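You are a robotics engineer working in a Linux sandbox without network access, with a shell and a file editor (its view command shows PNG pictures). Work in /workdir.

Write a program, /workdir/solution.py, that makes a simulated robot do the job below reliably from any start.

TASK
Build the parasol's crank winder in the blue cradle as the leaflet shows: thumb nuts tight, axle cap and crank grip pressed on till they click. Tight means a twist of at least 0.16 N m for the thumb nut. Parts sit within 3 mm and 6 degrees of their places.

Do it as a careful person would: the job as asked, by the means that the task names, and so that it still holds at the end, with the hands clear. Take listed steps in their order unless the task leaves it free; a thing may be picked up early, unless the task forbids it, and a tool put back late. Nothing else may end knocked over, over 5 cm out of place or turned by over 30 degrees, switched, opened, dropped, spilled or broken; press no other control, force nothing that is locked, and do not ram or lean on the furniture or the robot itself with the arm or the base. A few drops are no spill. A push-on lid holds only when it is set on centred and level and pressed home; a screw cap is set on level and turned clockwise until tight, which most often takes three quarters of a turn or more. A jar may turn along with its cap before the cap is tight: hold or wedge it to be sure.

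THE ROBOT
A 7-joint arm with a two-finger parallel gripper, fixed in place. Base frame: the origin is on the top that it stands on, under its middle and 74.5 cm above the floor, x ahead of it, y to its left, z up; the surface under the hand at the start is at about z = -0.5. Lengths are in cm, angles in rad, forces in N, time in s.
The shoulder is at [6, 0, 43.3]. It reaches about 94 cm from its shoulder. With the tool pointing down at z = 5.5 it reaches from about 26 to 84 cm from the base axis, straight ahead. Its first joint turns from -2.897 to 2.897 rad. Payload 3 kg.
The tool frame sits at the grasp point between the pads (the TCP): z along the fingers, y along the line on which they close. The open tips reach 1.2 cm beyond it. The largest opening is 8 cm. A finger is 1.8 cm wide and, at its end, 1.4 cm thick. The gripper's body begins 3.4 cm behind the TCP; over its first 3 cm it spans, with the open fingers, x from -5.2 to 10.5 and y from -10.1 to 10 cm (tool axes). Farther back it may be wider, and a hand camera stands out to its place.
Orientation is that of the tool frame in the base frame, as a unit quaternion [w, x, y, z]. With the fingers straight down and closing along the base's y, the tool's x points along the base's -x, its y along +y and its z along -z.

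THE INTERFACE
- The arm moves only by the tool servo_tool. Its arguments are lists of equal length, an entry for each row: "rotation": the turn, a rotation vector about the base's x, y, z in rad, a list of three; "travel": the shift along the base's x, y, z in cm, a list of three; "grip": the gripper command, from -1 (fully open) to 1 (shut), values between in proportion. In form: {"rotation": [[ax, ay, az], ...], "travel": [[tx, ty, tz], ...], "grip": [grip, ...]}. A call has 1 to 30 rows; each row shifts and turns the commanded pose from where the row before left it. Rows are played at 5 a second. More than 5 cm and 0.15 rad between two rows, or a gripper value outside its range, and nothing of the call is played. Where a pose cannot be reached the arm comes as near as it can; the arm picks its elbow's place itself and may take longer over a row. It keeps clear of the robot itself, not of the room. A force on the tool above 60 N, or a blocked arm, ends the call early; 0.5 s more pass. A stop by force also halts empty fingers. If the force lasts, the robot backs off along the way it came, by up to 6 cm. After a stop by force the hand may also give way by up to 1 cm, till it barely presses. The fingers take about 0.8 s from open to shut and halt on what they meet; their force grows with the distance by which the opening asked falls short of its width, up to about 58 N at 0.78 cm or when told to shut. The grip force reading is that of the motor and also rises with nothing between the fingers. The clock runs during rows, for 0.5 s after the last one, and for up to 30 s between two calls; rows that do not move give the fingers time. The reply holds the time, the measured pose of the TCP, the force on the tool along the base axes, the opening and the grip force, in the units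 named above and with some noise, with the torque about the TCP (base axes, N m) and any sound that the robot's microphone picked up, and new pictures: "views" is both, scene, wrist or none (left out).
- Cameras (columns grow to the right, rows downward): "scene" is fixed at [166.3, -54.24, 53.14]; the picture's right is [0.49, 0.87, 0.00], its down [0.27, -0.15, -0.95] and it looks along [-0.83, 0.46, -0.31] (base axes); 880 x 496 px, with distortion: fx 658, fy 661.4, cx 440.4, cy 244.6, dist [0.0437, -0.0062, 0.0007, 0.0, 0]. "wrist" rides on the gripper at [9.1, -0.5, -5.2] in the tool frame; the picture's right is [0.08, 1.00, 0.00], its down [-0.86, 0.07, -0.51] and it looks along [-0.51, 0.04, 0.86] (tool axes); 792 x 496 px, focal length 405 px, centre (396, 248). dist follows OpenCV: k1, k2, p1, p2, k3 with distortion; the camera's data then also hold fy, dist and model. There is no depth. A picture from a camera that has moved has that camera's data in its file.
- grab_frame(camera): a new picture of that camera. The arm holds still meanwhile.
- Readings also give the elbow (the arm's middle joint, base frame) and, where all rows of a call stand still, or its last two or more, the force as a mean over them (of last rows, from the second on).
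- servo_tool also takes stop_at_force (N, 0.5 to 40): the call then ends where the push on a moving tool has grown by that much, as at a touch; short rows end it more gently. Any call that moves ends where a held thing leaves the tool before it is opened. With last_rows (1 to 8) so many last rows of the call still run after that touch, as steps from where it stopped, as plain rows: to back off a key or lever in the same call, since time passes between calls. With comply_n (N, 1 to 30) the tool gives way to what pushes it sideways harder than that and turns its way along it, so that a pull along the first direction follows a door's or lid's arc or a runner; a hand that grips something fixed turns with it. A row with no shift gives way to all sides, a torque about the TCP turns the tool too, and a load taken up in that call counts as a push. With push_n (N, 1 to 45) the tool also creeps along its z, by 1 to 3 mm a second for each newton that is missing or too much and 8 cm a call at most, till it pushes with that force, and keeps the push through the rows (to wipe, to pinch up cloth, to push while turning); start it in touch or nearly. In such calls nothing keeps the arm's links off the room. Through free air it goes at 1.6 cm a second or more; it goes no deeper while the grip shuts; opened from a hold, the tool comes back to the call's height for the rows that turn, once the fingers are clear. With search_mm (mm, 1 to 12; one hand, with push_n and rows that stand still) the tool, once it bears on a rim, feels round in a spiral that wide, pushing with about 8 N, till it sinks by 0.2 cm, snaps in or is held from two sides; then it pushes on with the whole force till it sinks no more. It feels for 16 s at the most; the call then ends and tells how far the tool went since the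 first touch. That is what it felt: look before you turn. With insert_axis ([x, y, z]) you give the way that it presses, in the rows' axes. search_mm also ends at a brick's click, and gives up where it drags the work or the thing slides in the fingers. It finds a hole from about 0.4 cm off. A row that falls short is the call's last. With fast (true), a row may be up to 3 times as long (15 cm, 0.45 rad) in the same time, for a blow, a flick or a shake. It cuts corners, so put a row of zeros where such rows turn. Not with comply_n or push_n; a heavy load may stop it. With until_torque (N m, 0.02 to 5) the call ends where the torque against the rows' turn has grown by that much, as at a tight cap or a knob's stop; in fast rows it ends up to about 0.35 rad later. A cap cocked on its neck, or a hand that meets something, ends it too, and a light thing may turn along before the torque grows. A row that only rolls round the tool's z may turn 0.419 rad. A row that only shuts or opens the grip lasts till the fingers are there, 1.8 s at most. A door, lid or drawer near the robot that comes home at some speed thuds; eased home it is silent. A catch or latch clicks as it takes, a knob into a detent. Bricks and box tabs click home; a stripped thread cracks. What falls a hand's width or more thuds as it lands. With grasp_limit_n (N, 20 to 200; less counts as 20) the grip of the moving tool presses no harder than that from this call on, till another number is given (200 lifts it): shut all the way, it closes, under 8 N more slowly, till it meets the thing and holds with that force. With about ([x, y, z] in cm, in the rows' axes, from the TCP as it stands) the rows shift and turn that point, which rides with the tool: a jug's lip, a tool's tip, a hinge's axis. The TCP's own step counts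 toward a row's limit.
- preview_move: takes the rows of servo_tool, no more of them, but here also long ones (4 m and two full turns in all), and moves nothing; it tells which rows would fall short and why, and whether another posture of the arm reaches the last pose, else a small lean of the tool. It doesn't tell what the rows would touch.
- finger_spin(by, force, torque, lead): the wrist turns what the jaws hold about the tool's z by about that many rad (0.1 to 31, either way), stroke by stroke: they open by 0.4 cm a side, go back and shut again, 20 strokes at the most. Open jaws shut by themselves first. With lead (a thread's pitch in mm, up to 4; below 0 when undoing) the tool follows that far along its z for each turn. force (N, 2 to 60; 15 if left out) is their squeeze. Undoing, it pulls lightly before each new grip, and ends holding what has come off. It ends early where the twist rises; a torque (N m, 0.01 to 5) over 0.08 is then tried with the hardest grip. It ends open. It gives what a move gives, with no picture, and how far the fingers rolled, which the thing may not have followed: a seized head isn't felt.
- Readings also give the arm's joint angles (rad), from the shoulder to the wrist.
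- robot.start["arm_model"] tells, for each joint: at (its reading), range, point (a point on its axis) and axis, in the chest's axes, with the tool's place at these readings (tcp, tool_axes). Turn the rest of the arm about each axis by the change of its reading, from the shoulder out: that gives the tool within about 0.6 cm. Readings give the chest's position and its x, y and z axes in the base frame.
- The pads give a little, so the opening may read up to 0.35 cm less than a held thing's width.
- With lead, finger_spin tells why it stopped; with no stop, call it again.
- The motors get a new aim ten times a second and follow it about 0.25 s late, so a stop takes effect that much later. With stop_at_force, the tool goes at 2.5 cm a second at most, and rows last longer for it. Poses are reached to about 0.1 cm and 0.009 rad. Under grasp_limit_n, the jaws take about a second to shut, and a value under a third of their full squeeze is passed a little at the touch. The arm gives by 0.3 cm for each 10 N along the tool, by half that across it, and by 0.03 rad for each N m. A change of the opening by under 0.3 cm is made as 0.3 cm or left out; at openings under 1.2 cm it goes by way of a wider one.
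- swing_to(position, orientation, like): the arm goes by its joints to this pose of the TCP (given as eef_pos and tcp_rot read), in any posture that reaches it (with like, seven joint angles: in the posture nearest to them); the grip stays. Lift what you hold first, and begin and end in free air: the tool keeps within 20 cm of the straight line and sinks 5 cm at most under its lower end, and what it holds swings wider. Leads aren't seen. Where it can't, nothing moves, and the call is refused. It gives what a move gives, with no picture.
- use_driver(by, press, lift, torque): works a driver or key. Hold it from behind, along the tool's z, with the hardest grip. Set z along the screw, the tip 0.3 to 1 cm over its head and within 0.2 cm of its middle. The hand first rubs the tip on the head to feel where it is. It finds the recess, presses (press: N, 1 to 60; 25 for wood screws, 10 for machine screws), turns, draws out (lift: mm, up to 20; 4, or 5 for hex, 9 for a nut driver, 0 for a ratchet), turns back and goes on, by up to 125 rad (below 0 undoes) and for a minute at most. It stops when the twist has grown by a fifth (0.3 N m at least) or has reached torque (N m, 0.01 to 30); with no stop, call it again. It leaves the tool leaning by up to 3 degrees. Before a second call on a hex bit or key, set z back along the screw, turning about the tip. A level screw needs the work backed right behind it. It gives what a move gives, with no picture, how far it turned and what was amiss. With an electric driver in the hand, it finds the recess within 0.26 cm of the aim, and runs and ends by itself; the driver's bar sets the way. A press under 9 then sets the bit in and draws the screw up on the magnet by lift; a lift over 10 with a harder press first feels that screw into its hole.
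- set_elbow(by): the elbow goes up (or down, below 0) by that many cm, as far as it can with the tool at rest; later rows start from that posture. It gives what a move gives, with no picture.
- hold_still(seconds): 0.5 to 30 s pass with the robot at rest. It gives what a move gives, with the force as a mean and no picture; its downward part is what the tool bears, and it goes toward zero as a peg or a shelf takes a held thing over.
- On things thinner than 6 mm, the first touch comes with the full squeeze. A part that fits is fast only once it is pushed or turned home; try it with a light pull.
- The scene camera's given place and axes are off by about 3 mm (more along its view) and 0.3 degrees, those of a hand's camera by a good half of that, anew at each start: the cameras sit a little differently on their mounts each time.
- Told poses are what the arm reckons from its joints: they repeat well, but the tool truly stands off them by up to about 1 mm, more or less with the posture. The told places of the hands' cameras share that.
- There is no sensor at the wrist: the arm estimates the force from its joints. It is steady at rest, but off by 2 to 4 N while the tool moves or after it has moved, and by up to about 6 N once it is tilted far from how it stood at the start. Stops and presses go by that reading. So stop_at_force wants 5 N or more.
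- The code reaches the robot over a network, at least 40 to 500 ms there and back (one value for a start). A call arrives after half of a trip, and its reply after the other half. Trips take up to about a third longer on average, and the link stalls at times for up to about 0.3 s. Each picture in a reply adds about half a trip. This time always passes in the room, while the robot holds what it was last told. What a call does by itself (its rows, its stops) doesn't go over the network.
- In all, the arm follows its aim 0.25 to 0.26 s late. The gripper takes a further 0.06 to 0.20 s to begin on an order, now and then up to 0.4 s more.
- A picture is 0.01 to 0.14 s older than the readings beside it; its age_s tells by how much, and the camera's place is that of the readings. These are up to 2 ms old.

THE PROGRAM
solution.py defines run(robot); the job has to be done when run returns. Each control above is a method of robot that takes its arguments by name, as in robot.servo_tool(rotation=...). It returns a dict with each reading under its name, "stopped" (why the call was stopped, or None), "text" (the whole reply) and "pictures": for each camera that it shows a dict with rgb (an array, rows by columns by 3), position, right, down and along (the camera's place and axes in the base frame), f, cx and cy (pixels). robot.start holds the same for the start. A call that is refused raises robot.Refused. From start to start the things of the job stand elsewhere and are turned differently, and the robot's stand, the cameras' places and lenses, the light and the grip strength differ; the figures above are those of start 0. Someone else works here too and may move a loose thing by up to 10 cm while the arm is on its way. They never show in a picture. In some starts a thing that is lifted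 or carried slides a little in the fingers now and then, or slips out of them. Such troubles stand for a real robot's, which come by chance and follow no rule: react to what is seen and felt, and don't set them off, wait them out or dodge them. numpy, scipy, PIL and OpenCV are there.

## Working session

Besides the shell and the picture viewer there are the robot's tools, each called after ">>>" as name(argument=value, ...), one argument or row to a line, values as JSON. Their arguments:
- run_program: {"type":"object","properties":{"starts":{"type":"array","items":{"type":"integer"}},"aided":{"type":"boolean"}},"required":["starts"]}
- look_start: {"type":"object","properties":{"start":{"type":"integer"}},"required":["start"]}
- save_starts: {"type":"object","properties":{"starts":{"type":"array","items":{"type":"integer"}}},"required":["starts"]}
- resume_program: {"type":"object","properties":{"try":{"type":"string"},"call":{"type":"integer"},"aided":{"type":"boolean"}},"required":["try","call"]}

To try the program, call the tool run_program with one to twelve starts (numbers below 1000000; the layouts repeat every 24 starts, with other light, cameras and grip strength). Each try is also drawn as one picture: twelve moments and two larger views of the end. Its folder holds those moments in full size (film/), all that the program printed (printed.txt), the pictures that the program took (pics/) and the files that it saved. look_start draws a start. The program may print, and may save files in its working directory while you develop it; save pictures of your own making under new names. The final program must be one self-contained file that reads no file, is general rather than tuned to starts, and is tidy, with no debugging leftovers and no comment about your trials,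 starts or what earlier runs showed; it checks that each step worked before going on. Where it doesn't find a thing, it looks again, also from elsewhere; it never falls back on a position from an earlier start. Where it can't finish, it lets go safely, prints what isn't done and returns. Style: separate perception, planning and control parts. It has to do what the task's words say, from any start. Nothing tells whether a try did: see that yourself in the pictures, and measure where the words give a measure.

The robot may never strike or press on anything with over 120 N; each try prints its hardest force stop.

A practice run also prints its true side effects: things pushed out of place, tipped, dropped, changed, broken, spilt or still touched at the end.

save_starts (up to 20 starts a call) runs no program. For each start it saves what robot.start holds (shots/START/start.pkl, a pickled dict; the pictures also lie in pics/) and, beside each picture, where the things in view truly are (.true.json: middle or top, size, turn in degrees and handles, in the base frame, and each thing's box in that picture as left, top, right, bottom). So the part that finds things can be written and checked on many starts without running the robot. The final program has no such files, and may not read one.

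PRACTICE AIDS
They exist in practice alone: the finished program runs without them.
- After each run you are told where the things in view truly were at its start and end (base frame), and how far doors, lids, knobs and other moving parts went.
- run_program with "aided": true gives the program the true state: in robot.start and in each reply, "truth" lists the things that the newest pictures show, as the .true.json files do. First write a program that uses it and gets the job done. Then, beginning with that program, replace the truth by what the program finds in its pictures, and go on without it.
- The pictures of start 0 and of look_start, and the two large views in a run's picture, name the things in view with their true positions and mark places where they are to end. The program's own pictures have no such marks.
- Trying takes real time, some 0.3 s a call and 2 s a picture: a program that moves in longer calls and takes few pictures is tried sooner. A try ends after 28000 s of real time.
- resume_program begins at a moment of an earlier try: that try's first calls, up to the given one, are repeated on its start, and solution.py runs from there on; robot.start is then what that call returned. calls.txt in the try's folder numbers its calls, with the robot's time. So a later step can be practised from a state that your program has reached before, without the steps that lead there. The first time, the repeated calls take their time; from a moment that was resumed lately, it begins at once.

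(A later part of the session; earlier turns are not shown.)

```bash
cd /workdir && cat src/a_geometry.py src/b_parts.py
```

```text
"""Builds the parasol's crank winder in the blue cradle, step by step as the leaflet shows.

The file has five parts: geometry and part drawings, perception, planning, control, and the job.
Lengths are in cm, angles in rad, forces in N.
"""
import itertools
from functools import cached_property, lru_cache

import cv2
import numpy as np
from scipy import ndimage
from scipy.spatial import ConvexHull
from scipy.spatial.transform import Rotation

# ======================================================================================
# Geometry
# ======================================================================================

DEG = np.pi / 180
X_AXIS, Y_AXIS, UP = np.eye(3)


def unit(v):
    v = np.asarray(v, float)
    return v / np.maximum(np.linalg.norm(v, axis=-1, keepdims=True), 1e-12)


def wrap(angle, period=2 * np.pi):
    return (angle + period / 2) % period - period / 2


def rotation(vector):
    return Rotation.from_rotvec(np.array(vector, float)).as_matrix()


def rotation_vector(matrix):
    return Rotation.from_matrix(matrix).as_rotvec()


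def heading(angle):
    return np.array([np.cos(angle), np.sin(angle), 0.0])


def angle_between(a, b):
    return float(np.arccos(np.clip(unit(a) @ unit(b), -1, 1)))


def turn_between(a, b):
    """The rotation vector that takes one direction to another."""
    return unit(np.cross(a, b) + (1e-9, 0, 0)) * angle_between(a, b)


def flat_distance(a, b):
    return float(np.hypot(a[0] - b[0], a[1] - b[1]))


class Pose:
    """A rigid transform; `a @ b` chains two, `a(points)` maps points."""

    def __init__(self, R=None, t=(0, 0, 0)):
        self.R = np.eye(3) if R is None else np.array(R, float)
        self.t = np.array(t, float)

    @staticmethod
    def at(x=0.0, y=0.0, z=0.0, yaw=0.0):
        return Pose(rotation(UP * yaw), (x, y, z))

    def __matmul__(self, other):
        return Pose(self.R @ other.R, self.R @ other.t + self.t)

    def __call__(self, points):
        return np.asarray(points, float) @ self.R.T + self.t

    @property
    def inv(self):
        return Pose(self.R.T, -self.R.T @ self.t)

    @property
    def axis(self):
        return self.R[:, 2]

    @property
    def yaw(self):
        return float(np.arctan2(self.R[1, 0] - self.R[0, 1], self.R[0, 0] + self.R[1, 1]))

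    def shifted(self, by):
        return Pose(self.R, self.t + by)

    def turned(self, vector, about=None):
        turn = rotation(vector)
        about = self.t if about is None else np.asarray(about, float)
        return Pose(turn @ self.R, about + turn @ (self.t - about))

    def step_to(self, other):
        """The shift and the turn (a rotation vector) that lead to the other pose."""
        return other.t - self.t, rotation_vector(other.R @ self.R.T)


def ring(radius, sides=48, at=(0, 0)):
    angles = (np.arange(sides) + 0.5) * 2 * np.pi / sides
    return np.c_[np.cos(angles), np.sin(angles)] * radius + at


def cone(axis, angle, count=8):
    """Directions all round an axis, at an angle to it."""
    return np.c_[ring(np.sin(angle), count), np.full(count, np.cos(angle))] @ rotation(turn_between(UP, axis)).T


def rectangle(x0, x1, y0, y1):
    return np.array([(x0, y0), (x1, y0), (x1, y1), (x0, y1)], float)


class Solid:
    """Counter-clockwise outlines at rising heights, joined into a body or a hole."""

    def __init__(self, layers, hole=False):
        self.rings = np.array([np.c_[outline, np.full(len(outline), z)] for outline, z in layers])
        self.hole = hole

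    def edges(self):
        """Each edge as its two ends and the normals of its two faces."""
        rings, ahead = self.rings, np.roll(self.rings, -1, axis=1)
        walls = unit(np.cross(ahead[1:] - rings[:-1], rings[1:] - ahead[:-1]))
        walls = -walls if self.hole else walls
        cap = np.broadcast_to(UP, walls[:1].shape)
        faces = np.concatenate([-cap, walls, cap])
        level = np.stack([rings, ahead, faces[:-1], faces[1:]], axis=2)
        upright = np.stack([rings[:-1], rings[1:], np.roll(walls, 1, axis=1), walls], axis=2)
        return np.concatenate([level.reshape(-1, 4, 3), upright.reshape(-1, 4, 3)])

    def outline_at(self, z):
        heights = self.rings[:, 0, 2]
        if not heights[0] <= z < heights[-1]:
            return None
        k = np.searchsorted(heights, z, side="right") - 1
        share = (z - heights[k]) / (heights[k + 1] - heights[k])
        return (self.rings[k] * (1 - share) + self.rings[k + 1] * share)[:, :2]


def lathe(profile, at=(0, 0), **kind):
    return Solid([(ring(r, at=at), z) for r, z in profile], **kind)


def hexagon(profile, **kind):
    return Solid([(ring(flats / np.sqrt(3), 6), z) for flats, z in profile], **kind)


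def prism(outline, z0, z1, **kind):
    return Solid([(np.array(outline, float), z) for z in (z0, z1)], **kind)


class Shape:
    """The drawing of a thing: its edges, for matching to pictures, and its volume, for hiding."""

    def __init__(self, *solids, folds=1, reversible=False, paint=None, cell=0.05):
        self.solids = solids
        self.paint = paint
        self.folds = folds  # how often it looks the same in one turn about z; 0 for round things
        self.reversible = reversible  # whether it is the same upside down
        self.cell = cell
        self.edges = np.concatenate([solid.edges() for solid in solids])
        self.sharp = np.einsum("ij,ij->i", self.edges[:, 2], self.edges[:, 3]) < np.cos(25 * DEG)
        self.low, self.high = self.edges[:, 0].min(0), self.edges[:, 0].max(0)
        self.middle = (self.low + self.high) / 2
        self.radius = np.linalg.norm(self.high - self.low) / 2

    @cached_property
    def voxels(self):
        nx, ny, nz = np.ceil((self.high - self.low) / self.cell).astype(int)
        grid = np.zeros((nz, ny, nx), np.uint8)
        for solid in self.solids:
            for k in range(nz):
                outline = solid.outline_at(self.low[2] + (k + 0.5) * self.cell)
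                if outline is not None:
                    corners = np.round(((outline - self.low[:2]) / self.cell - 0.5) * 16)
                    cv2.fillPoly(grid[k], [corners.astype(np.int32)], int(not solid.hole), shift=4)
        return ndimage.binary_erosion(grid.transpose(2, 1, 0))

    @cached_property
    def bulk(self):
        """A few hundred points spread through the volume."""
        cells = np.argwhere(self.voxels)
        return self.low + (cells[::len(cells) // 400 + 1] + 0.5) * self.cell

    @cached_property
    def skin(self):
        """Points all over the surface."""
        solid = np.pad(self.voxels, 1)
        return self.low + (np.argwhere(ndimage.binary_dilation(solid) & ~solid) - 0.5) * self.cell

    def lying_on(self, downs, apart):
        """Poses on a table, the middle over the origin, with each distinct one of these directions pointing down."""
        poses, marks = [], []
        for down in downs[np.argsort(downs[:, 2])]:
            x, y, z = down
            mark = np.hypot(x, y) * heading(self.folds * np.arctan2(y, x)) + z * UP
            if z * self.reversible < 0.1 and all(angle_between(mark, other) > apart for other in marks):
                turn = rotation(turn_between(down, -UP))
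                poses.append(Pose(turn, [*(-turn @ self.middle)[:2], (self.edges[:, 0] @ down).max()]))
                marks.append(mark)
        return poses

    @cached_property
    def rests(self):
        """The poses in which it can lie by itself, the upright one first."""
        hull = ConvexHull(self.edges[:, 0] - self.bulk.mean(0))
        stable = [plane[:3] for plane in hull.equations
                  if (hull.points @ cone(plane[:3], 5 * DEG, 180).T).max(0).min() > -plane[3] - 0.005]
        return self.lying_on(np.array(stable), 12 * DEG)

    @cached_property
    def leanings(self):
        """Poses leaning every which way."""
        z = np.linspace(-1, 1, 500)
        downs = np.array([np.sqrt(1 - z[k] ** 2) * heading(2.4 * k) + z[k] * UP for k in range(len(z))])
        return self.lying_on(downs, (18 if self.folds else 9) * DEG)

    def contour(self, eye, spacing):
        """Samples (edge numbers, shares along them) of the edges that face an eye."""
        start, end = self.edges[:, 0], self.edges[:, 1]
        sight = unit(eye - (start + end) / 2)
        facing = np.einsum("ikj,ij->ik", self.edges[:, 2:], sight) > 0
        shown = np.flatnonzero(np.where(self.sharp, facing.any(1), facing[:, 0] != facing[:, 1]))
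        lengths = np.linalg.norm(np.cross((end - start)[shown], sight[shown]), axis=1) + 1e-9
        ends = np.cumsum(lengths)
        marks = np.arange(spacing / 2, ends[-1], spacing)
        k = np.searchsorted(ends, marks)
        return shown[k], 1 - (ends[k] - marks) / lengths[k]

    def holds(self, points):
        """Which of the points lie inside."""
        cells = np.clip(((points - self.low) / self.cell).astype(int), 0, np.array(self.voxels.shape) - 1)
        return self.voxels[cells[..., 0], cells[..., 1], cells[..., 2]]

    def hides(self, points, eye):
        """Which of the points this shape hides from an eye."""
        rays = unit(eye - points)
        rays[np.abs(rays) < 1e-9] = 1e-9
        a, b = (self.low - points) / rays, (self.high - points) / rays
        enter = np.maximum(np.minimum(a, b).max(1), self.cell)
        leave = np.maximum(a, b).min(1)
        hidden = np.zeros(len(points), bool)
        hit = np.flatnonzero(leave > enter)
        if len(hit):
            steps = enter[hit, None] + (leave - enter)[hit, None] * np.linspace(0, 1, 40) ** 1.5
            hidden[hit] = self.holds(points[hit, None] + rays[hit, None] * steps[..., None]).any(1)
        return hidden


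class Body:
    """A shape at a pose and a size."""

    def __init__(self, shape, pose, scale=1.0):
        self.shape, self.pose, self.scale = shape, pose, scale

    def __call__(self, points):
        return self.pose(np.asarray(points, float) * self.scale)

    def local(self, points):
        return (np.asarray(points) - self.pose.t) @ self.pose.R / self.scale

    def moved_to(self, pose):
        return Body(self.shape, pose, self.scale)

    @property
    def middle(self):
        return self(self.shape.middle)

    @property
    def radius(self):
        return self.shape.radius * self.scale

    @property
    def lowest(self):
        return self(self.shape.edges[:, 0])[:, 2].min()

    @property
    def tilt(self):
        return angle_between(self.pose.axis, UP)
# ======================================================================================
# Drawings of the parts, at nominal size; each stands on z = 0 as it does in the winder
# ======================================================================================

PLATE_TOP = 0.8
AXLE_AT, PAWL_AT, STUDS_AT = (-0.6, 0.0), (3.0, 0.9), ((-5.6, 0.0), (5.6, 0.0))
CRANK_THROW = 5.2
LEAFLET_LEAN = 30 * DEG


def arc(radius, start, end, at=(0, 0), count=36):
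    angles = np.linspace(start, end, count)
    return np.c_[np.cos(angles), np.sin(angles)] * radius + at


def bore(radius, mouth, z0, z1, at=(0, 0)):
    return lathe([(radius, z0), (radius, z1 - mouth + radius), (mouth, z1)], at, hole=True)


def socket(radius, depth):
    return lathe([(radius + 0.12, 0), (radius, 0.12), (radius, depth)], hole=True)


def pin(radius, z0, z1, at=(0, 0)):
    return lathe([(radius, z0), (radius, z1 - 0.1), (radius - 0.1, z1)], at)


def hex_hole(height):
    return hexagon([(1.1, 0), (1.1, height)], hole=True)


def slab(x, y, height, bevel=0.09):
    return Solid([(rectangle(d - x, x - d, d - y, y - d), z) for d, z in ((bevel, 0), (0, bevel), (0, height))])


def cradle_stop(x0, x1, y0, y1, ramp):
    """A block whose inner side slopes back by `ramp` (x, y) toward its top."""
    foot, top = rectangle(x0, x1, y0, y1), rectangle(x0 + ramp[0], x1, y0 + ramp[1], y1)
    return [Solid([(side * foot, PLATE_TOP), (side * foot, 1.52), (side * top, 1.95)]) for side in (1, -1)]


def leaflet_panel(x0, x1, up0, up1, proud=0.02, steps=2):
    """A rectangle on the leaflet, given across and up its leaning face."""
    return Solid([(rectangle(x0, x1, y, y + 0.1), 0.45 + up * np.cos(LEAFLET_LEAN))
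                  for up in np.linspace(up0, up1, steps) for y in [up * np.sin(LEAFLET_LEAN) - proud]])


@lru_cache(maxsize=8)
def jaws(opening):
    """The gripper's fingers at an opening, in the tool frame."""
    tip = [(0.875, -0.65)] + [(0.435 + 0.44 * np.cos(a), 0.67 + 0.44 * np.sin(a)) for a in np.arange(5) * 20 * DEG]
    pieces = [[(rectangle(-x, x, y0, y1), z) for x, z in tip] for y0, y1 in ((0.02, 0.975), (0.975, 1.47))]
    pieces.append([(rectangle(-1.13, 1.13, 1.89, 2.69), -2.7), (rectangle(-0.88, 0.88, 0.85, 1.6), -0.65)])
    return Shape(*[Solid([(side * (outline + (0, opening / 2)), z) for outline, z in piece])
                   for piece in pieces for side in (1, -1)])


CRADLE = Shape(
    slab(9.5, 5.49, PLATE_TOP),
    *cradle_stop(3.92, 5.7, 2.88, 3.66, (0, 0.28)), *cradle_stop(-5.7, -3.92, 2.88, 3.66, (0, 0.28)),
    *cradle_stop(6.88, 7.66, -1.39, 1.39, (0.28, 0)),
    *[lathe([(0.39, PLATE_TOP), (0.39, PLATE_TOP + 0.1)], (x, y)) for x in (-8.62, 8.62) for y in (-4.61, 4.61)],
    folds=2, paint="blue")
CASE = Shape(
    slab(6.8, 2.8, 1.4), prism(rectangle(-6.49, 6.49, -2.49, 2.49), 0.6, 1.4, hole=True),
    lathe([(1.35, 0.6), (1.35, 1.4)], AXLE_AT), bore(0.925, 1.045, 0.6, 1.4, AXLE_AT),
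    *[lathe([(0.555, 0.6), (0.555, 5.1)], at) for at in STUDS_AT], *[pin(0.295, 5.1, 6.5, at) for at in STUDS_AT],
    prism(rectangle(2.12, 4.09, -1.1, 1.79), 0.6, 3.61), pin(0.295, 3.61, 4.76, PAWL_AT),
    *[lathe([(0.17, 3.61), (0.17, 4.19)], (x, -0.7)) for x in (2.4, 3.6)],
    paint="green")
HOOD = Shape(
    prism(rectangle(-6.8, 6.8, -2.8, 2.8), 0, 4.0), prism(rectangle(-6.5, 6.5, -2.5, 2.5), 0, 3.7, hole=True),
    lathe([(1.395, 4.0), (1.395, 4.9)], AXLE_AT), bore(0.92, 1.04, 3.7, 4.9, AXLE_AT),
    *[lathe([(0.39, 3.7), (0.39, 4.0)], at, hole=True) for at in STUDS_AT],
    prism([(1.5, -0.28), (2.85, -0.28), (2.85, -0.91), (4.1, 0), (2.85, 0.91), (2.85, 0.28), (1.5, 0.28)], 3.8, 4.01),
    paint="green")
BUSH = Shape(
    lathe([(0.78, 0), (0.9, 0.12), (0.9, 0.8), (1.25, 0.8), (1.25, 1.4)]), bore(0.635, 0.735, 0, 1.4),
    folds=0, paint="brass")
AXLE = Shape(hexagon([(1.04, 0), (1.04, 6.98), (0.84, 7.15)]), pin(0.4, 7.1, 8.2), folds=6, paint="pale")
BLOCK = Shape(
    prism(rectangle(-3, 3, -2.5, 2.5), 0, 2.6), lathe([(0.68, 0.4), (0.68, 2.6)], hole=True), folds=2, paint="wood")
SPOOL = Shape(
    lathe([(2.0, 0), (2.0, 0.25), (1.85, 0.25), (1.85, 1.35), (2.0, 1.35), (2.0, 1.6)]), hex_hole(1.6),
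    folds=6, reversible=True, paint="black")
RATCHET = Shape(
    prism([r * heading((30 * k + lead) * DEG)[:2] for k in range(12) for r, lead in ((1.805, -3), (1.515, 0))], 0, 0.7),
    lathe([(1.1, 0.7), (1.1, 1.3)]), hex_hole(1.3), folds=6, paint="pale")
PAWL = Shape(
    prism(np.r_[arc(0.76, -1.2, np.pi + 1.2), [(-0.275, -1.99), (0.275, -1.99)]], 0, 1.1),
    prism([(-1.84, 0.09), (-1.84, -0.09), (-0.6, -0.43), (-0.6, 0.43)], 0, 0.68), bore(0.325, 0.45, 0, 1.1),
    paint="red")
NUT = Shape(
    lathe([(1.05, 0), (1.11, 0.06), (1.11, 1.23), (1.04, 1.3)]), bore(0.33, 0.455, 0, 1.3),
    folds=0, reversible=True, paint="black")
CRANK = Shape(
    prism(np.r_[arc(1.255, 0.66, 2 * np.pi - 0.66), arc(0.7, -np.pi / 2, np.pi / 2, (5.23, 0), 12)], 0, 1.0),
    pin(0.35, 1.0, 2.8, (CRANK_THROW, 0)), hex_hole(1.0), paint="pale")
CAP = Shape(lathe([(1.0, 0), (1.0, 1.17), (0.7, 1.5)]), socket(0.41, 1.0), folds=0, paint="red")
GRIP = Shape(
    lathe([(0.79, 0), (0.89, 0.1), (0.915, 1.75), (1.19, 2.65), (1.19, 3.1), (0.79, 3.5)]),
    socket(0.36, 1.9), folds=0, paint="black")
LEAFLET = Shape(
    leaflet_panel(-20.03, 20.03, 0, 28.65, proud=0, steps=30),
    leaflet_panel(8.2, 18.56, 1.33, 7.32), leaflet_panel(9.7, 17.08, 2.83, 5.81), cell=0.2)
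```

```bash
cd /workdir && cat src/c_fit.py src/d_find.py
```

```text
# ======================================================================================
# Perception: matching drawings to pictures
# ======================================================================================

HUES = {  # hue from, hue to (degrees), least saturation
    "red": (-35, 29, 0.3), "wood": (18, 52, 0.18), "brass": (35, 72, 0.35),
    "green": (95, 165, 0.16), "blue": (-175, -100, 0.2)}


class Mount:
    """How a camera truly sits, against its told pose."""

    def __init__(self):
        self.error = Pose()


class View:
    """A picture, its camera, and the bodies (such as fingers) known to stand in it."""

    DIRECTIONS = 12

    def __init__(self, picture, mount, tool=None, blockers=()):
        self.rgb = np.ascontiguousarray(picture["rgb"], np.uint8)
        axes = np.column_stack([picture[name] for name in ("right", "down", "along")])
        self.told = Pose(Rotation.from_matrix(axes).as_matrix(), picture["position"])
        self.focal = np.array([picture["f"], picture.get("fy", picture["f"])], float)
        self.centre = np.array([picture["cx"], picture["cy"]], float) - 0.5
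        self.distortion = np.array(picture.get("dist", (0, 0)), float)[:2]
        self.size = np.array(self.rgb.shape[1::-1])
        self.mount, self.tool, self.blockers = mount, tool, list(blockers)
        self._edge_maps = {}

    @property
    def pose(self):
        return self.told @ self.mount.error

    def to_camera(self, points):
        pose = self.pose
        return (np.asarray(points, float) - pose.t) @ pose.R

    def project(self, points):
        seen = self.to_camera(points)
        flat = np.clip(seen[..., :2] / np.maximum(seen[..., 2:], 1e-3), -20, 20)
        r2 = (flat ** 2).sum(-1, keepdims=True)
        return flat * (1 + r2 * (self.distortion[0] + np.minimum(r2, 1) * self.distortion[1])) * self.focal + self.centre

    def at_height(self, pixels, z):
        """Where the rays through these pixels come down to a height."""
        flat = (np.asarray(pixels, float) - self.centre) / self.focal
        r2 = (flat ** 2).sum(-1, keepdims=True)
        flat = flat / (1 + r2 * (self.distortion[0] + r2 * self.distortion[1]))
        pose = self.pose
        rays = np.concatenate([flat, np.ones_like(r2)], -1) @ pose.R.T
        return pose.t + rays * (z - pose.t[2]) / np.minimum(rays[..., 2:], -1e-3)

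    def frames(self, pixels, margin=4):
        return ((pixels >= margin) & (pixels <= self.size - 1 - margin)).all(-1)

    def pixel_size(self, point):
        return max(self.to_camera(point)[2], 3.0) / self.focal[0]

    def shows(self, points, bodies=()):
        """Which points are in the picture and not hidden."""
        points, eye = np.atleast_2d(points), self.pose.t
        shown = self.frames(self.project(points))
        rays = unit(points - eye)
        for body in bodies:
            offset = body.middle - eye
            near = np.flatnonzero(shown & (offset @ offset - (rays @ offset) ** 2 < body.radius ** 2))
            if len(near):
                shown[near] = ~body.shape.hides(body.local(points[near]), body.local(eye))
        return shown

    def covered_by(self, bodies, margin=4):
        """A mask of the pixels that these bodies take up."""
        mask = np.zeros(self.rgb.shape[:2], np.uint8)
        for body in bodies:
            for solid in body.shape.solids:
                corners = body(solid.rings.reshape(-1, 3))
                corners = corners[self.to_camera(corners)[:, 2] > 1]
                if len(corners) > 2:
                    cv2.fillConvexPoly(mask, cv2.convexHull(np.round(self.project(corners)).astype(np.int32)), 1)
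        return cv2.dilate(mask, np.ones((2 * margin + 1,) * 2, np.uint8))

    @cached_property
    def paints(self):
        """For each paint, how much each pixel looks like it (0 to 255), judged against the grey of the table."""
        colour = np.log(cv2.GaussianBlur(self.rgb, (0, 0), 0.8) + np.float32(8))
        tint = cv2.transform(colour, np.array([[1, -0.5, -0.5], [0, 0.866, -0.866], [1 / 3] * 3], np.float32))
        coarse = np.ascontiguousarray(tint[4::8, 4::8])
        grey = np.zeros(2)
        for reach in (0.35, 0.2, 0.12):
            plain = np.linalg.norm(coarse[..., :2] - grey, axis=2) < reach
            grey = np.median(coarse[plain][:, :2], axis=0) if plain.any() else grey
        chroma = tint[..., :2] - grey.astype(np.float32)
        hue, saturation = np.arctan2(chroma[..., 1], chroma[..., 0]) / DEG, np.linalg.norm(chroma, axis=2)
        masks = {paint: (hue > low) & (hue < high) & (saturation > least) for paint, (low, high, least) in HUES.items()}
        lightness = tint[..., 2] - cv2.resize(ndimage.median_filter(coarse[..., 2], 17), tuple(self.size))
        masks["black"] = np.clip(-lightness / 0.25 - 0.4, 0, 1) * (saturation < 0.2)
        edgy = cv2.morphologyEx(self.edge_maps(2).max(0), cv2.MORPH_CLOSE, np.ones((11, 11), np.uint8))
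        masks["pale"] = np.clip(edgy / 160, 0, 1) * (saturation < 0.25)
        return {paint: (255 * mask).astype(np.uint8) for paint, mask in masks.items()}

    @cached_property
    def gradients(self):
        """Colour slopes along columns and rows, in units of the picture's grain."""
        mix = np.array([[0.33, 0.45, 0.22], [0.5, -0.5, 0], [0.22, 0.22, -0.44]], np.float32)
        image = cv2.GaussianBlur(cv2.transform(np.log(self.rgb + np.float32(30)), mix), (0, 0), 0.8)
        across = cv2.Scharr(image, cv2.CV_32F, 1, 0) / 32
        down = cv2.Scharr(image, cv2.CV_32F, 0, 1) / 32
        grain = max(1.5 * float(np.median(np.linalg.norm(across[::3, ::3], axis=2))), 0.002)
        return across / grain, down / grain

    def edge_maps(self, slack):
        """For each direction, how sure an edge lies within `slack` pixels (0 to 255)."""
        if slack not in self._edge_maps:
            across, down = self.gradients
            xx, xy, yy = (np.einsum("ijk,ijk->ij", a, b) for a, b in ((across, across), (across, down), (down, down)))
            xx, xy, yy = (cv2.GaussianBlur(a, (0, 0), 0.7) for a in (xx, xy, yy))
            strength = np.sqrt(np.sqrt((xx - yy) ** 2 + 4 * xy ** 2))
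            ridge = np.maximum(strength - cv2.blur(strength, (9, 9)) * 0.7, 0)
            sure = ridge ** 2 / (ridge ** 2 + 2.0 ** 2)
            direction = np.round(np.arctan2(2 * xy, xx - yy) / (2 * np.pi) * 256).astype(int).astype(np.uint8)
            maps = []
            for k in range(self.DIRECTIONS):
                off = wrap((np.arange(256) / 256 - k / self.DIRECTIONS) * np.pi, np.pi)
                layer = sure * cv2.LUT(direction, (255 * np.exp(-0.5 * (off / (15 * DEG)) ** 2)).astype(np.float32))
                disc = cv2.getStructuringElement(cv2.MORPH_ELLIPSE, (2 * slack + 1,) * 2)
                maps.append(cv2.GaussianBlur(cv2.dilate(layer.astype(np.uint8), disc), (0, 0), 0.5 * slack + 0.2))
            self._edge_maps[slack] = np.array(maps)
        return self._edge_maps[slack]


class Contour:
    """The points of a body's edges that a view should show."""

    def __init__(self, body, view, others=(), spacing=2.5):
        self.view = view
        self.edge, self.share = body.shape.contour(
            body.local(view.pose.t), spacing * view.pixel_size(body.middle) / body.scale)
        start, end = body.shape.edges[self.edge, 0], body.shape.edges[self.edge, 1]
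        points = start + (end - start) * self.share[:, None]
        blockers = [blocker for blocker in view.blockers if blocker.shape is not body.shape]
        shown = view.shows(body(points), [body, *others, *blockers]) if len(points) else np.zeros(0, bool)
        self.edge, self.share, self.points = self.edge[shown], self.share[shown], points[shown]
        self.pixels = view.project(body(self.points))
        self.tangents = unit(view.project(body(self.points + 0.01 * unit(end - start)[shown])) - self.pixels)
        self.normals = self.tangents[:, ::-1] * (1, -1)

    def __len__(self):
        return len(self.points)

    def find_edges(self, reach):
        """The picture's strongest edges across the contour: their offsets in pixels, and strengths."""
        steps = np.arange(-reach, reach + 0.01, 0.5)
        line = self.pixels[:, None] + self.normals[:, None] * steps[:, None]
        across, down = (
            sum(cv2.remap(slopes, (line + self.tangents[:, None] * side).astype(np.float32), None, cv2.INTER_CUBIC)
                for side in (-1.2, 0, 1.2)) / 3
            for slopes in self.view.gradients)

        def slope(way):
            return np.linalg.norm(across * way[:, None, :1] + down * way[:, None, 1:], axis=2)

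        strength = slope(self.normals)
        before, here, after = strength[:, :-2], strength[:, 1:-1], strength[:, 2:]
        peak = (here > before) & (here >= after) & (here > 2 * slope(self.tangents)[:, 1:-1])
        offsets = steps[1:-1] + 0.25 * (before - after) / np.minimum(before - 2 * here + after, -1e-9)
        best = np.argsort(-here * peak, axis=1)[:, :4]
        return np.take_along_axis(offsets * peak, best, 1), np.take_along_axis(here * peak, best, 1)

    def match(self, reach, tolerance):
        """For each point, the offset to its likeliest edge and how much that counts (0 to 1)."""
        offsets, strengths = self.find_edges(reach)
        best = np.argmax(strengths / (1 + (offsets / (1.5 * tolerance)) ** 2) ** 2, axis=1)[:, None]
        offset, strength = (np.take_along_axis(a, best, 1)[:, 0] for a in (offsets, strengths))
        return offset, strength ** 4 / (strength ** 4 + 3.0 ** 4) / (1 + (offset / (2 * tolerance)) ** 2) ** 2

    def pull(self, world_points):
        """How the offset across the contour grows, in pixels, as each point moves in the base frame."""
        seen = self.view.to_camera(world_points)
        flat = self.normals * self.view.focal / seen[:, 2:]
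        return np.c_[flat, -(flat * seen[:, :2]).sum(1) / seen[:, 2]] @ self.view.pose.R.T


def paint_share(body, views, others=()):
    """How much of what the views should show of a body has its paint."""
    points, values = body(body.shape.bulk), []
    for view in views:
        blockers = [blocker for blocker in view.blockers if blocker.shape is not body.shape]
        columns, rows = np.round(view.project(points[view.shows(points, [*others, *blockers])])).astype(int).T
        values.extend(view.paints[body.shape.paint][rows, columns] / 255)
    return float(np.mean(values)) if values else 0.0


def leeway(shift=1.0, height=0.03, tilt=0.0, turn=0.3, size=0.0):
    """How far a fit may expect a body to be off: shifts, turns and size, as standard deviations."""
    return np.maximum([shift, shift, height, tilt, tilt, turn, size], 1e-5)


class Fit:
    """A body's pose refined until its edges lie on those of the pictures.

    With `mount`, the error of that camera's seat is refined along with it; the views must then be
    from well-spread tool poses, each of which may be a little off by itself.
    """

    PIXEL_NOISE = 1.5
    MOUNT_LEEWAY = np.repeat([0.05, 0.15 * DEG], 3)
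    POSTURE_LEEWAY = 0.015

    def __init__(self, body, views, freedom, others=(), mount=None, axes=None, tolerances=(3, 2, 1.2, 0.8, 0.6, 0.6)):
        self.body, self.views, self.others, self.mount = body, views, others, mount
        self.axes = np.eye(3) if axes is None else axes
        spread = np.array(freedom, float)
        if mount:
            spread = np.r_[spread, self.MOUNT_LEEWAY, np.full(3 * len(views), self.POSTURE_LEEWAY)]
        self.moved = np.zeros(len(spread))
        for tolerance in tolerances:
            rows, offsets, weights = self._measure(tolerance)
            self.count = len(weights)
            self.support = float(weights.mean()) if self.count else 0.0
            weights = weights / self.PIXEL_NOISE ** 2
            covariance = np.linalg.inv((rows.T * weights) @ rows + np.diag(spread ** -2))
            self._apply(covariance @ ((rows.T * weights) @ offsets - self.moved / spread ** 2))

    @cached_property
    def score(self):
        """How sure it is, by edges and by paint, that the body is there (0 to 1)."""
        in_sight = self.count * self.views[0].pixel_size(self.body.middle) / self.body.radius / 2
        return self.support * min(1.0, in_sight) * min(1.0, paint_share(self.body, self.views, self.others) / 0.5)

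    def _measure(self, tolerance):
        rows, offsets, weights = [np.zeros((0, len(self.moved)))], [[]], [[]]
        for k, view in enumerate(self.views):
            own = slice(13 + 3 * k, 16 + 3 * k)
            body = self.body.moved_to(self.body.pose.shifted(self.moved[own])) if self.mount else self.body
            contour = Contour(body, view, self.others)
            if len(contour) < 5:
                continue
            offset, weight = contour.match(2 * tolerance + 2, tolerance)
            points = body(contour.points)
            pull, arms = contour.pull(points), points - body.middle
            row = np.zeros((len(contour), len(self.moved)))
            row[:, :7] = np.c_[pull @ self.axes, np.cross(arms, pull) @ self.axes,
                               ((points - body.pose.t) * pull).sum(1)]
            if self.mount:
                seen_pull = pull @ view.pose.R
                row[:, 7:13] = -np.c_[seen_pull, np.cross(view.to_camera(points), seen_pull)]
                row[:, own] = pull
            rows.append(row), offsets.append(offset), weights.append(weight)
        return np.concatenate(rows), np.concatenate(offsets), np.concatenate(weights)

    def _apply(self, step):
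        self.moved += step
        pose = self.body.pose.turned(self.axes @ step[3:6], about=self.body.middle).shifted(self.axes @ step[:3])
        self.body = Body(self.body.shape, pose, self.body.scale * (1 + step[6]))
        if self.mount:
            self.mount.error = self.mount.error @ Pose(rotation(step[10:13]), step[7:10])


def sweep(guesses, views, span, others=(), keep=3, slack=2, along=(X_AXIS, Y_AXIS)):
    """Slides each guessed body along these directions by up to `span`; gives the best (score, body) pairs."""
    pixel = min(view.pixel_size(guesses[0].middle) for view in views)
    marks = np.arange(-span, span + 1e-9, max(slack * pixel, span / 25))
    shifts = np.array(list(itertools.product(marks - marks.mean(), repeat=len(along))))
    found = []
    for body in guesses:
        total, count = np.zeros(len(shifts)), 0
        for view in views:
            contour = Contour(body, view, others, spacing=max(2.0, body.radius / view.pixel_size(body.middle) / 9))
            if len(contour) < 8:
                continue
            slide = shifts @ (view.project(body.middle + along) - view.project(body.middle))
            layer = np.round(np.arctan2(contour.normals[:, 1], contour.normals[:, 0]) / np.pi * View.DIRECTIONS)
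            spots = np.round(contour.pixels).astype(int) @ (1, view.size[0])
            spots += layer.astype(int) % View.DIRECTIONS * view.size.prod()
            steps = np.round(slide).astype(int) @ (1, view.size[0])
            total += view.edge_maps(slack).take(spots[:, None] + steps, mode="clip").sum(0)
            count += len(contour)
        best = np.argmax(total)
        found.append((total[best] / 255 / (count + 5), body.moved_to(body.pose.shifted(shifts[best] @ along))))
    return sorted(found, key=lambda pair: -pair[0])[:keep]
# ======================================================================================
# Perception: finding things on the table
# ======================================================================================

TABLE_GUESS = -0.5
LYING, LEANING = leeway(height=0.06, tilt=0.005), leeway(height=0.5, tilt=0.2)


def best_fit(guesses, views, freedom, others=(), **options):
    return max((Fit(guess, views, freedom, others, **options) for guess in guesses), key=lambda fit: fit.support)


def pin_down(guesses, views, span, others=(), freedom=LYING):
    """The best fit among guesses that may be off by `span` and by a few degrees."""
    if span > 1:
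        guesses, span = [body for _, body in sweep(guesses, views, span, others, keep=4, slack=3)], 0.5
    shape = guesses[0].shape
    turns = np.array([-1, 0, 1]) * min(0.12 / shape.radius, 0.1)
    guesses = [body.moved_to(body.pose.turned(UP * turn, about=body.middle)) for body in guesses for turn in turns]
    return best_fit([body for _, body in sweep(guesses, views, span, others)], views, freedom, others)


def all_turns(shape, scale, rests, at, step=0.35):
    """A body at a place in each of these rests, turned all round by steps of about so many cm at its rim."""
    bodies = []
    for rest in rests:
        folds = shape.folds if abs(rest.axis[2]) > 0.99 else 1
        count = int(np.clip(2 * np.pi * shape.radius / step, 24, 90) / folds) if folds else 1
        bodies += [Body(shape, Pose.at(*at, 2 * np.pi * k / count / max(folds, 1)) @ Pose(rest.R, rest.t * scale), scale)
                   for k in range(count)]
    return bodies


def measure(body, views, others):
    """The best fit to close pictures of a thing that lies about where this body does, on whichever face."""
    at, span = (*body.middle[:2], body.lowest), 0.8 + 0.2 * body.radius
    fit = max((pin_down(all_turns(body.shape, body.scale, [rest], at), views, span, others, LYING)
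               for rest in body.shape.rests), key=lambda fit: fit.score + 0.03 * (fit.body.tilt < 0.1))
    leaning = pin_down([body, fit.body], views, 0.5, others, LEANING)
    return leaning if leaning.score > fit.score + 0.06 else fit


def measure_held(body, view, others):
    """The fit of a part between the fingers, where it may have slid or swung."""
    axes, pads = view.tool.R, view.tool([0, 0, 0.4])
    options = dict(axes=axes, tolerances=(5, 3, 2, 1.2, 0.8, 0.6))
    fit = Fit(body, [view], [0.1, 0.05, 0.05, 0.01, 0.03, 0.05, 1e-5], others, **options)
    swung = [body.moved_to(body.pose.turned(axes[:, 1] * angle * DEG, pads)) for angle in range(-30, 31, 3)]
    guesses = [guess for _, guess in sweep(swung, [view], 1.0, others, keep=5, slack=3, along=axes.T[::2])]
    slid = best_fit(guesses, [view], [0.3, 0.05, 0.3, 0.02, 0.1, 0.1, 1e-5], others, **options)
    return slid if slid.support > max(fit.support + 0.1, 0.4) else fit


def seat_camera(views, sideways):
    """Shifts the wrist camera's seat until the fingers show where they are; gives the shift (tool frame)."""
    across = (-0.3, 0, 0.3) if sideways else (0,)
    shifts = []
    for view in views:
        fingers = view.blockers[0]
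        guesses = [fingers.moved_to(view.tool @ Pose(t=shift))
                   for shift in itertools.product(across, across, (-0.3, -0.15, 0, 0.15, 0.3))]
        fit = best_fit(guesses, [view], leeway(shift=0.3 if sideways else 0.03, height=0.3, turn=0),
                       axes=view.tool.R, tolerances=(5, 3, 2, 1, 0.7))
        shifts.append(-view.tool.inv(fit.body.pose.t))
    shift = np.median(shifts, axis=0)
    view.mount.error = view.mount.error @ Pose(t=view.pose.R.T @ view.tool.R @ shift)
    return shift


def blue_patches(view, height):
    """The blue patches of a picture as rectangles at a height: pose, length and width, the largest first."""
    _, labels, stats, _ = cv2.connectedComponentsWithStats(view.paints["blue"])
    for k in np.argsort(-stats[1:, cv2.CC_STAT_AREA])[:5] + 1:
        points = view.at_height(np.argwhere(labels == k)[:, ::-1], height)
        (x, y), (a, b), angle = cv2.minAreaRect(points[:, :2].astype(np.float32))
        yield Pose.at(x, y, height - PLATE_TOP, (angle + 90 * (a < b)) * DEG), max(a, b), min(a, b)


def find_cradle(views, table):
    """The cradle, which also gives the table's height and the size of all parts; None if it isn't seen."""
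    size = CRADLE.high - CRADLE.low
    guesses = [Body(CRADLE, pose, length / size[0] - 0.01)
               for view in views for rise in (-0.6, 0, 0.6)
               for pose, length, width in blue_patches(view, table + rise + PLATE_TOP)
               if abs(length / size[0] - 1) < 0.2 and abs(width / size[1] - length / size[0]) < 0.12]
    if not guesses:
        return None
    guesses = [body for _, body in sweep(guesses, views, 0.6, keep=5)]
    fit = best_fit(guesses, views, leeway(height=1.0, size=0.05), tolerances=(4, 3, 2, 1.5, 1, 0.8))
    return fit.body if fit.support > 0.3 else None


def calibrate(cradle, views):
    """Refines the wrist camera's seat and the cradle together, from views all round it."""
    cradle = Fit(cradle, views, leeway(height=0.5, size=0.05), mount=views[0].mount).body
    shift = seat_camera(views, sideways=False)
    return Fit(cradle.moved_to(cradle.pose.shifted(-UP * shift[2])), views, leeway(height=0.5, size=0.05),
               mount=views[0].mount, tolerances=(1, 0.6, 0.6))


def find_leaflet(views, cradle):
    """The leaflet, which stands facing one long side of the cradle; None if it isn't seen."""
    guesses = [Body(LEAFLET, cradle.pose @ Pose.at(yaw=side + yaw) @ Pose.at(x, y), size)
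               for side in (0, np.pi) for yaw in np.arange(-18, 19, 4) * DEG
               for x in (-9, -3, 3, 9) for y in (16, 22) for size in (0.95, 1.02, 1.09, 1.16)]
    guesses = [body for _, body in sweep(guesses, views, 4, keep=8, slack=5)]
    fit = best_fit(guesses, views, leeway(shift=3, size=0.1), tolerances=(8, 6, 4, 3, 2, 1.5, 1))
    return fit.body if fit.support > 0.35 else None


class Scene:
    """What is known of the table: the fixed things, the loose parts, and those already built in."""

    def __init__(self):
        self.cradle = self.leaflet = None
        self.loose, self.built = [], []

    @property
    def table(self):
        return self.cradle.pose.t[2] if self.cradle else TABLE_GUESS

    @property
    def scale(self):
        return self.cradle.scale

    def bodies(self, but=()):
        return [b for b in (self.cradle, self.leaflet, *self.loose, *self.built) if b and b not in but]

    def fixed(self, shape):
        return next(body for body in (self.cradle, *self.built) if body.shape is shape)

    def overlaps(self, body):
        """Whether a good share of a body would lie inside known ones."""
        points = body(body.shape.bulk)
        return sum(other.shape.holds(other.local(points)).mean() for other in self.around(body)) > 0.15

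    def replace(self, old, new):
        self.cradle = new if old is self.cradle else self.cradle
        self.loose, self.built = ([new if b is old else b for b in bodies] for bodies in (self.loose, self.built))
        return new

    def around(self, body):
        """The other bodies that may hide a part of this one."""
        return [b for b in self.bodies([body]) if flat_distance(b.middle, body.middle) < b.radius + body.radius + 8]


class Search:
    """Finds things that lie on the table: paint tells where to look, edges tell what lies there."""

    CELL = 0.25
    HEIGHTS = (0.6,)

    def __init__(self, views, scene, centre, reach, possible):
        self.views, self.scene = views, scene
        marks = np.arange(-reach, reach, self.CELL)
        z, x, y = np.meshgrid(scene.table + np.array(self.HEIGHTS), centre[0] + marks, centre[1] + marks, indexing="ij")
        self.grid = np.stack([x, y, z], -1).reshape(-1, len(marks), 3)
        self.possible = possible(self.grid)
        self.pixels = [view.project(self.grid).astype(np.float32) for view in views]
        self.weights = [np.float32(np.minimum(40 / np.linalg.norm(self.grid - view.pose.t, axis=2), 1.5) ** 3)
                        for view in views]

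    def ignored(self, shape):
        """The bodies whose pixels say nothing about where the shape is."""
        return self.scene.bodies()

    def spots(self, shape, count):
        """The places, best first, where most views show the shape's paint."""
        votes, weights = 0, 0.15
        for view, pixels, weight in zip(self.views, self.pixels, self.weights):
            free = 1 - view.covered_by([*self.ignored(shape), *view.blockers])
            weight = weight * cv2.remap(free, pixels, None, cv2.INTER_NEAREST)
            votes += weight * cv2.remap(view.paints[shape.paint], pixels, None, cv2.INTER_LINEAR) / 255
            weights += weight
        width, votes = min(shape.high[:2] - shape.low[:2]) / self.CELL, votes / weights
        votes = cv2.GaussianBlur(votes, (0, 0), 0.3 * width) - 0.6 * cv2.GaussianBlur(votes, (0, 0), width)
        layers, apart = votes.reshape(len(self.HEIGHTS), -1, votes.shape[1]), int(1.5 * width)
        peaks = votes == ndimage.maximum_filter(layers, (3, apart, apart)).reshape(votes.shape)
        peaks &= (votes > 0.08) & self.possible
        return self.grid[peaks][np.argsort(-votes[peaks])[:count]]

    def sightings(self, shape, count):
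        """For each likely spot: the spot, the nearest views that show it, and the bodies round it."""
        known = self.scene.bodies()
        for spot in self.spots(shape, count):
            views = [view for view in self.views if view.shows(spot, [*known, *view.blockers])[0]
                     and view.frames(view.project(spot), 0.6 * shape.radius / view.pixel_size(spot))]
            if views:
                yield (spot, sorted(views, key=lambda view: view.pixel_size(spot))[:4],
                       [body for body in known if flat_distance(body.middle, spot) < body.radius + 8])

    def fits(self, shape):
        sightings = list(self.sightings(shape, 8))
        for rests, (spot, views, near) in itertools.product((shape.rests[:1], shape.rests[1:]), sightings):
            guesses = all_turns(shape, self.scene.scale, rests, (*spot[:2], self.scene.table))
            yield pin_down(guesses, views, 0.2 + 0.85 * shape.radius, near)

    def find(self, shape, least=0.36, sure=0.5):
        """The best fit of a shape where nothing is known to be, or None."""
        found = None
        for fit in self.fits(shape):
            if fit.score > least and not self.scene.overlaps(fit.body):
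                least, found = fit.score, fit
            if least >= sure:
                break
        return found


class FallenSearch(Search):
    """Finds a thing that has come to lie on or against others."""

    HEIGHTS = (0.8, 1.6, 2.4, 3.4, 4.6, 5.8, 7.0, 8.4, 10.0)

    def ignored(self, shape):
        return [body for body in self.scene.bodies() if body.shape.paint in (shape.paint, None)]

    def fits(self, shape):
        for spot, views, near in self.sightings(shape, 4):
            guesses = [body.moved_to(body.pose.shifted(spot - body.middle))
                       for body in all_turns(shape, self.scene.scale, shape.leanings, spot, step=1.2)]
            guesses = [body for _, body in sweep(guesses, views[:1], 0.7 * shape.radius, near, keep=60, slack=3)]
            sight = unit(spot - views[0].pose.t)
            guesses = [body for _, body in sweep(guesses, views, 2.5, near, keep=12, slack=3, along=[sight])]
            yield max((Fit(body, views, LEANING, near, tolerances=(6, 4, 3, 2, 1.2, 0.8, 0.6)) for body in guesses),
                      key=lambda fit: fit.score)
```

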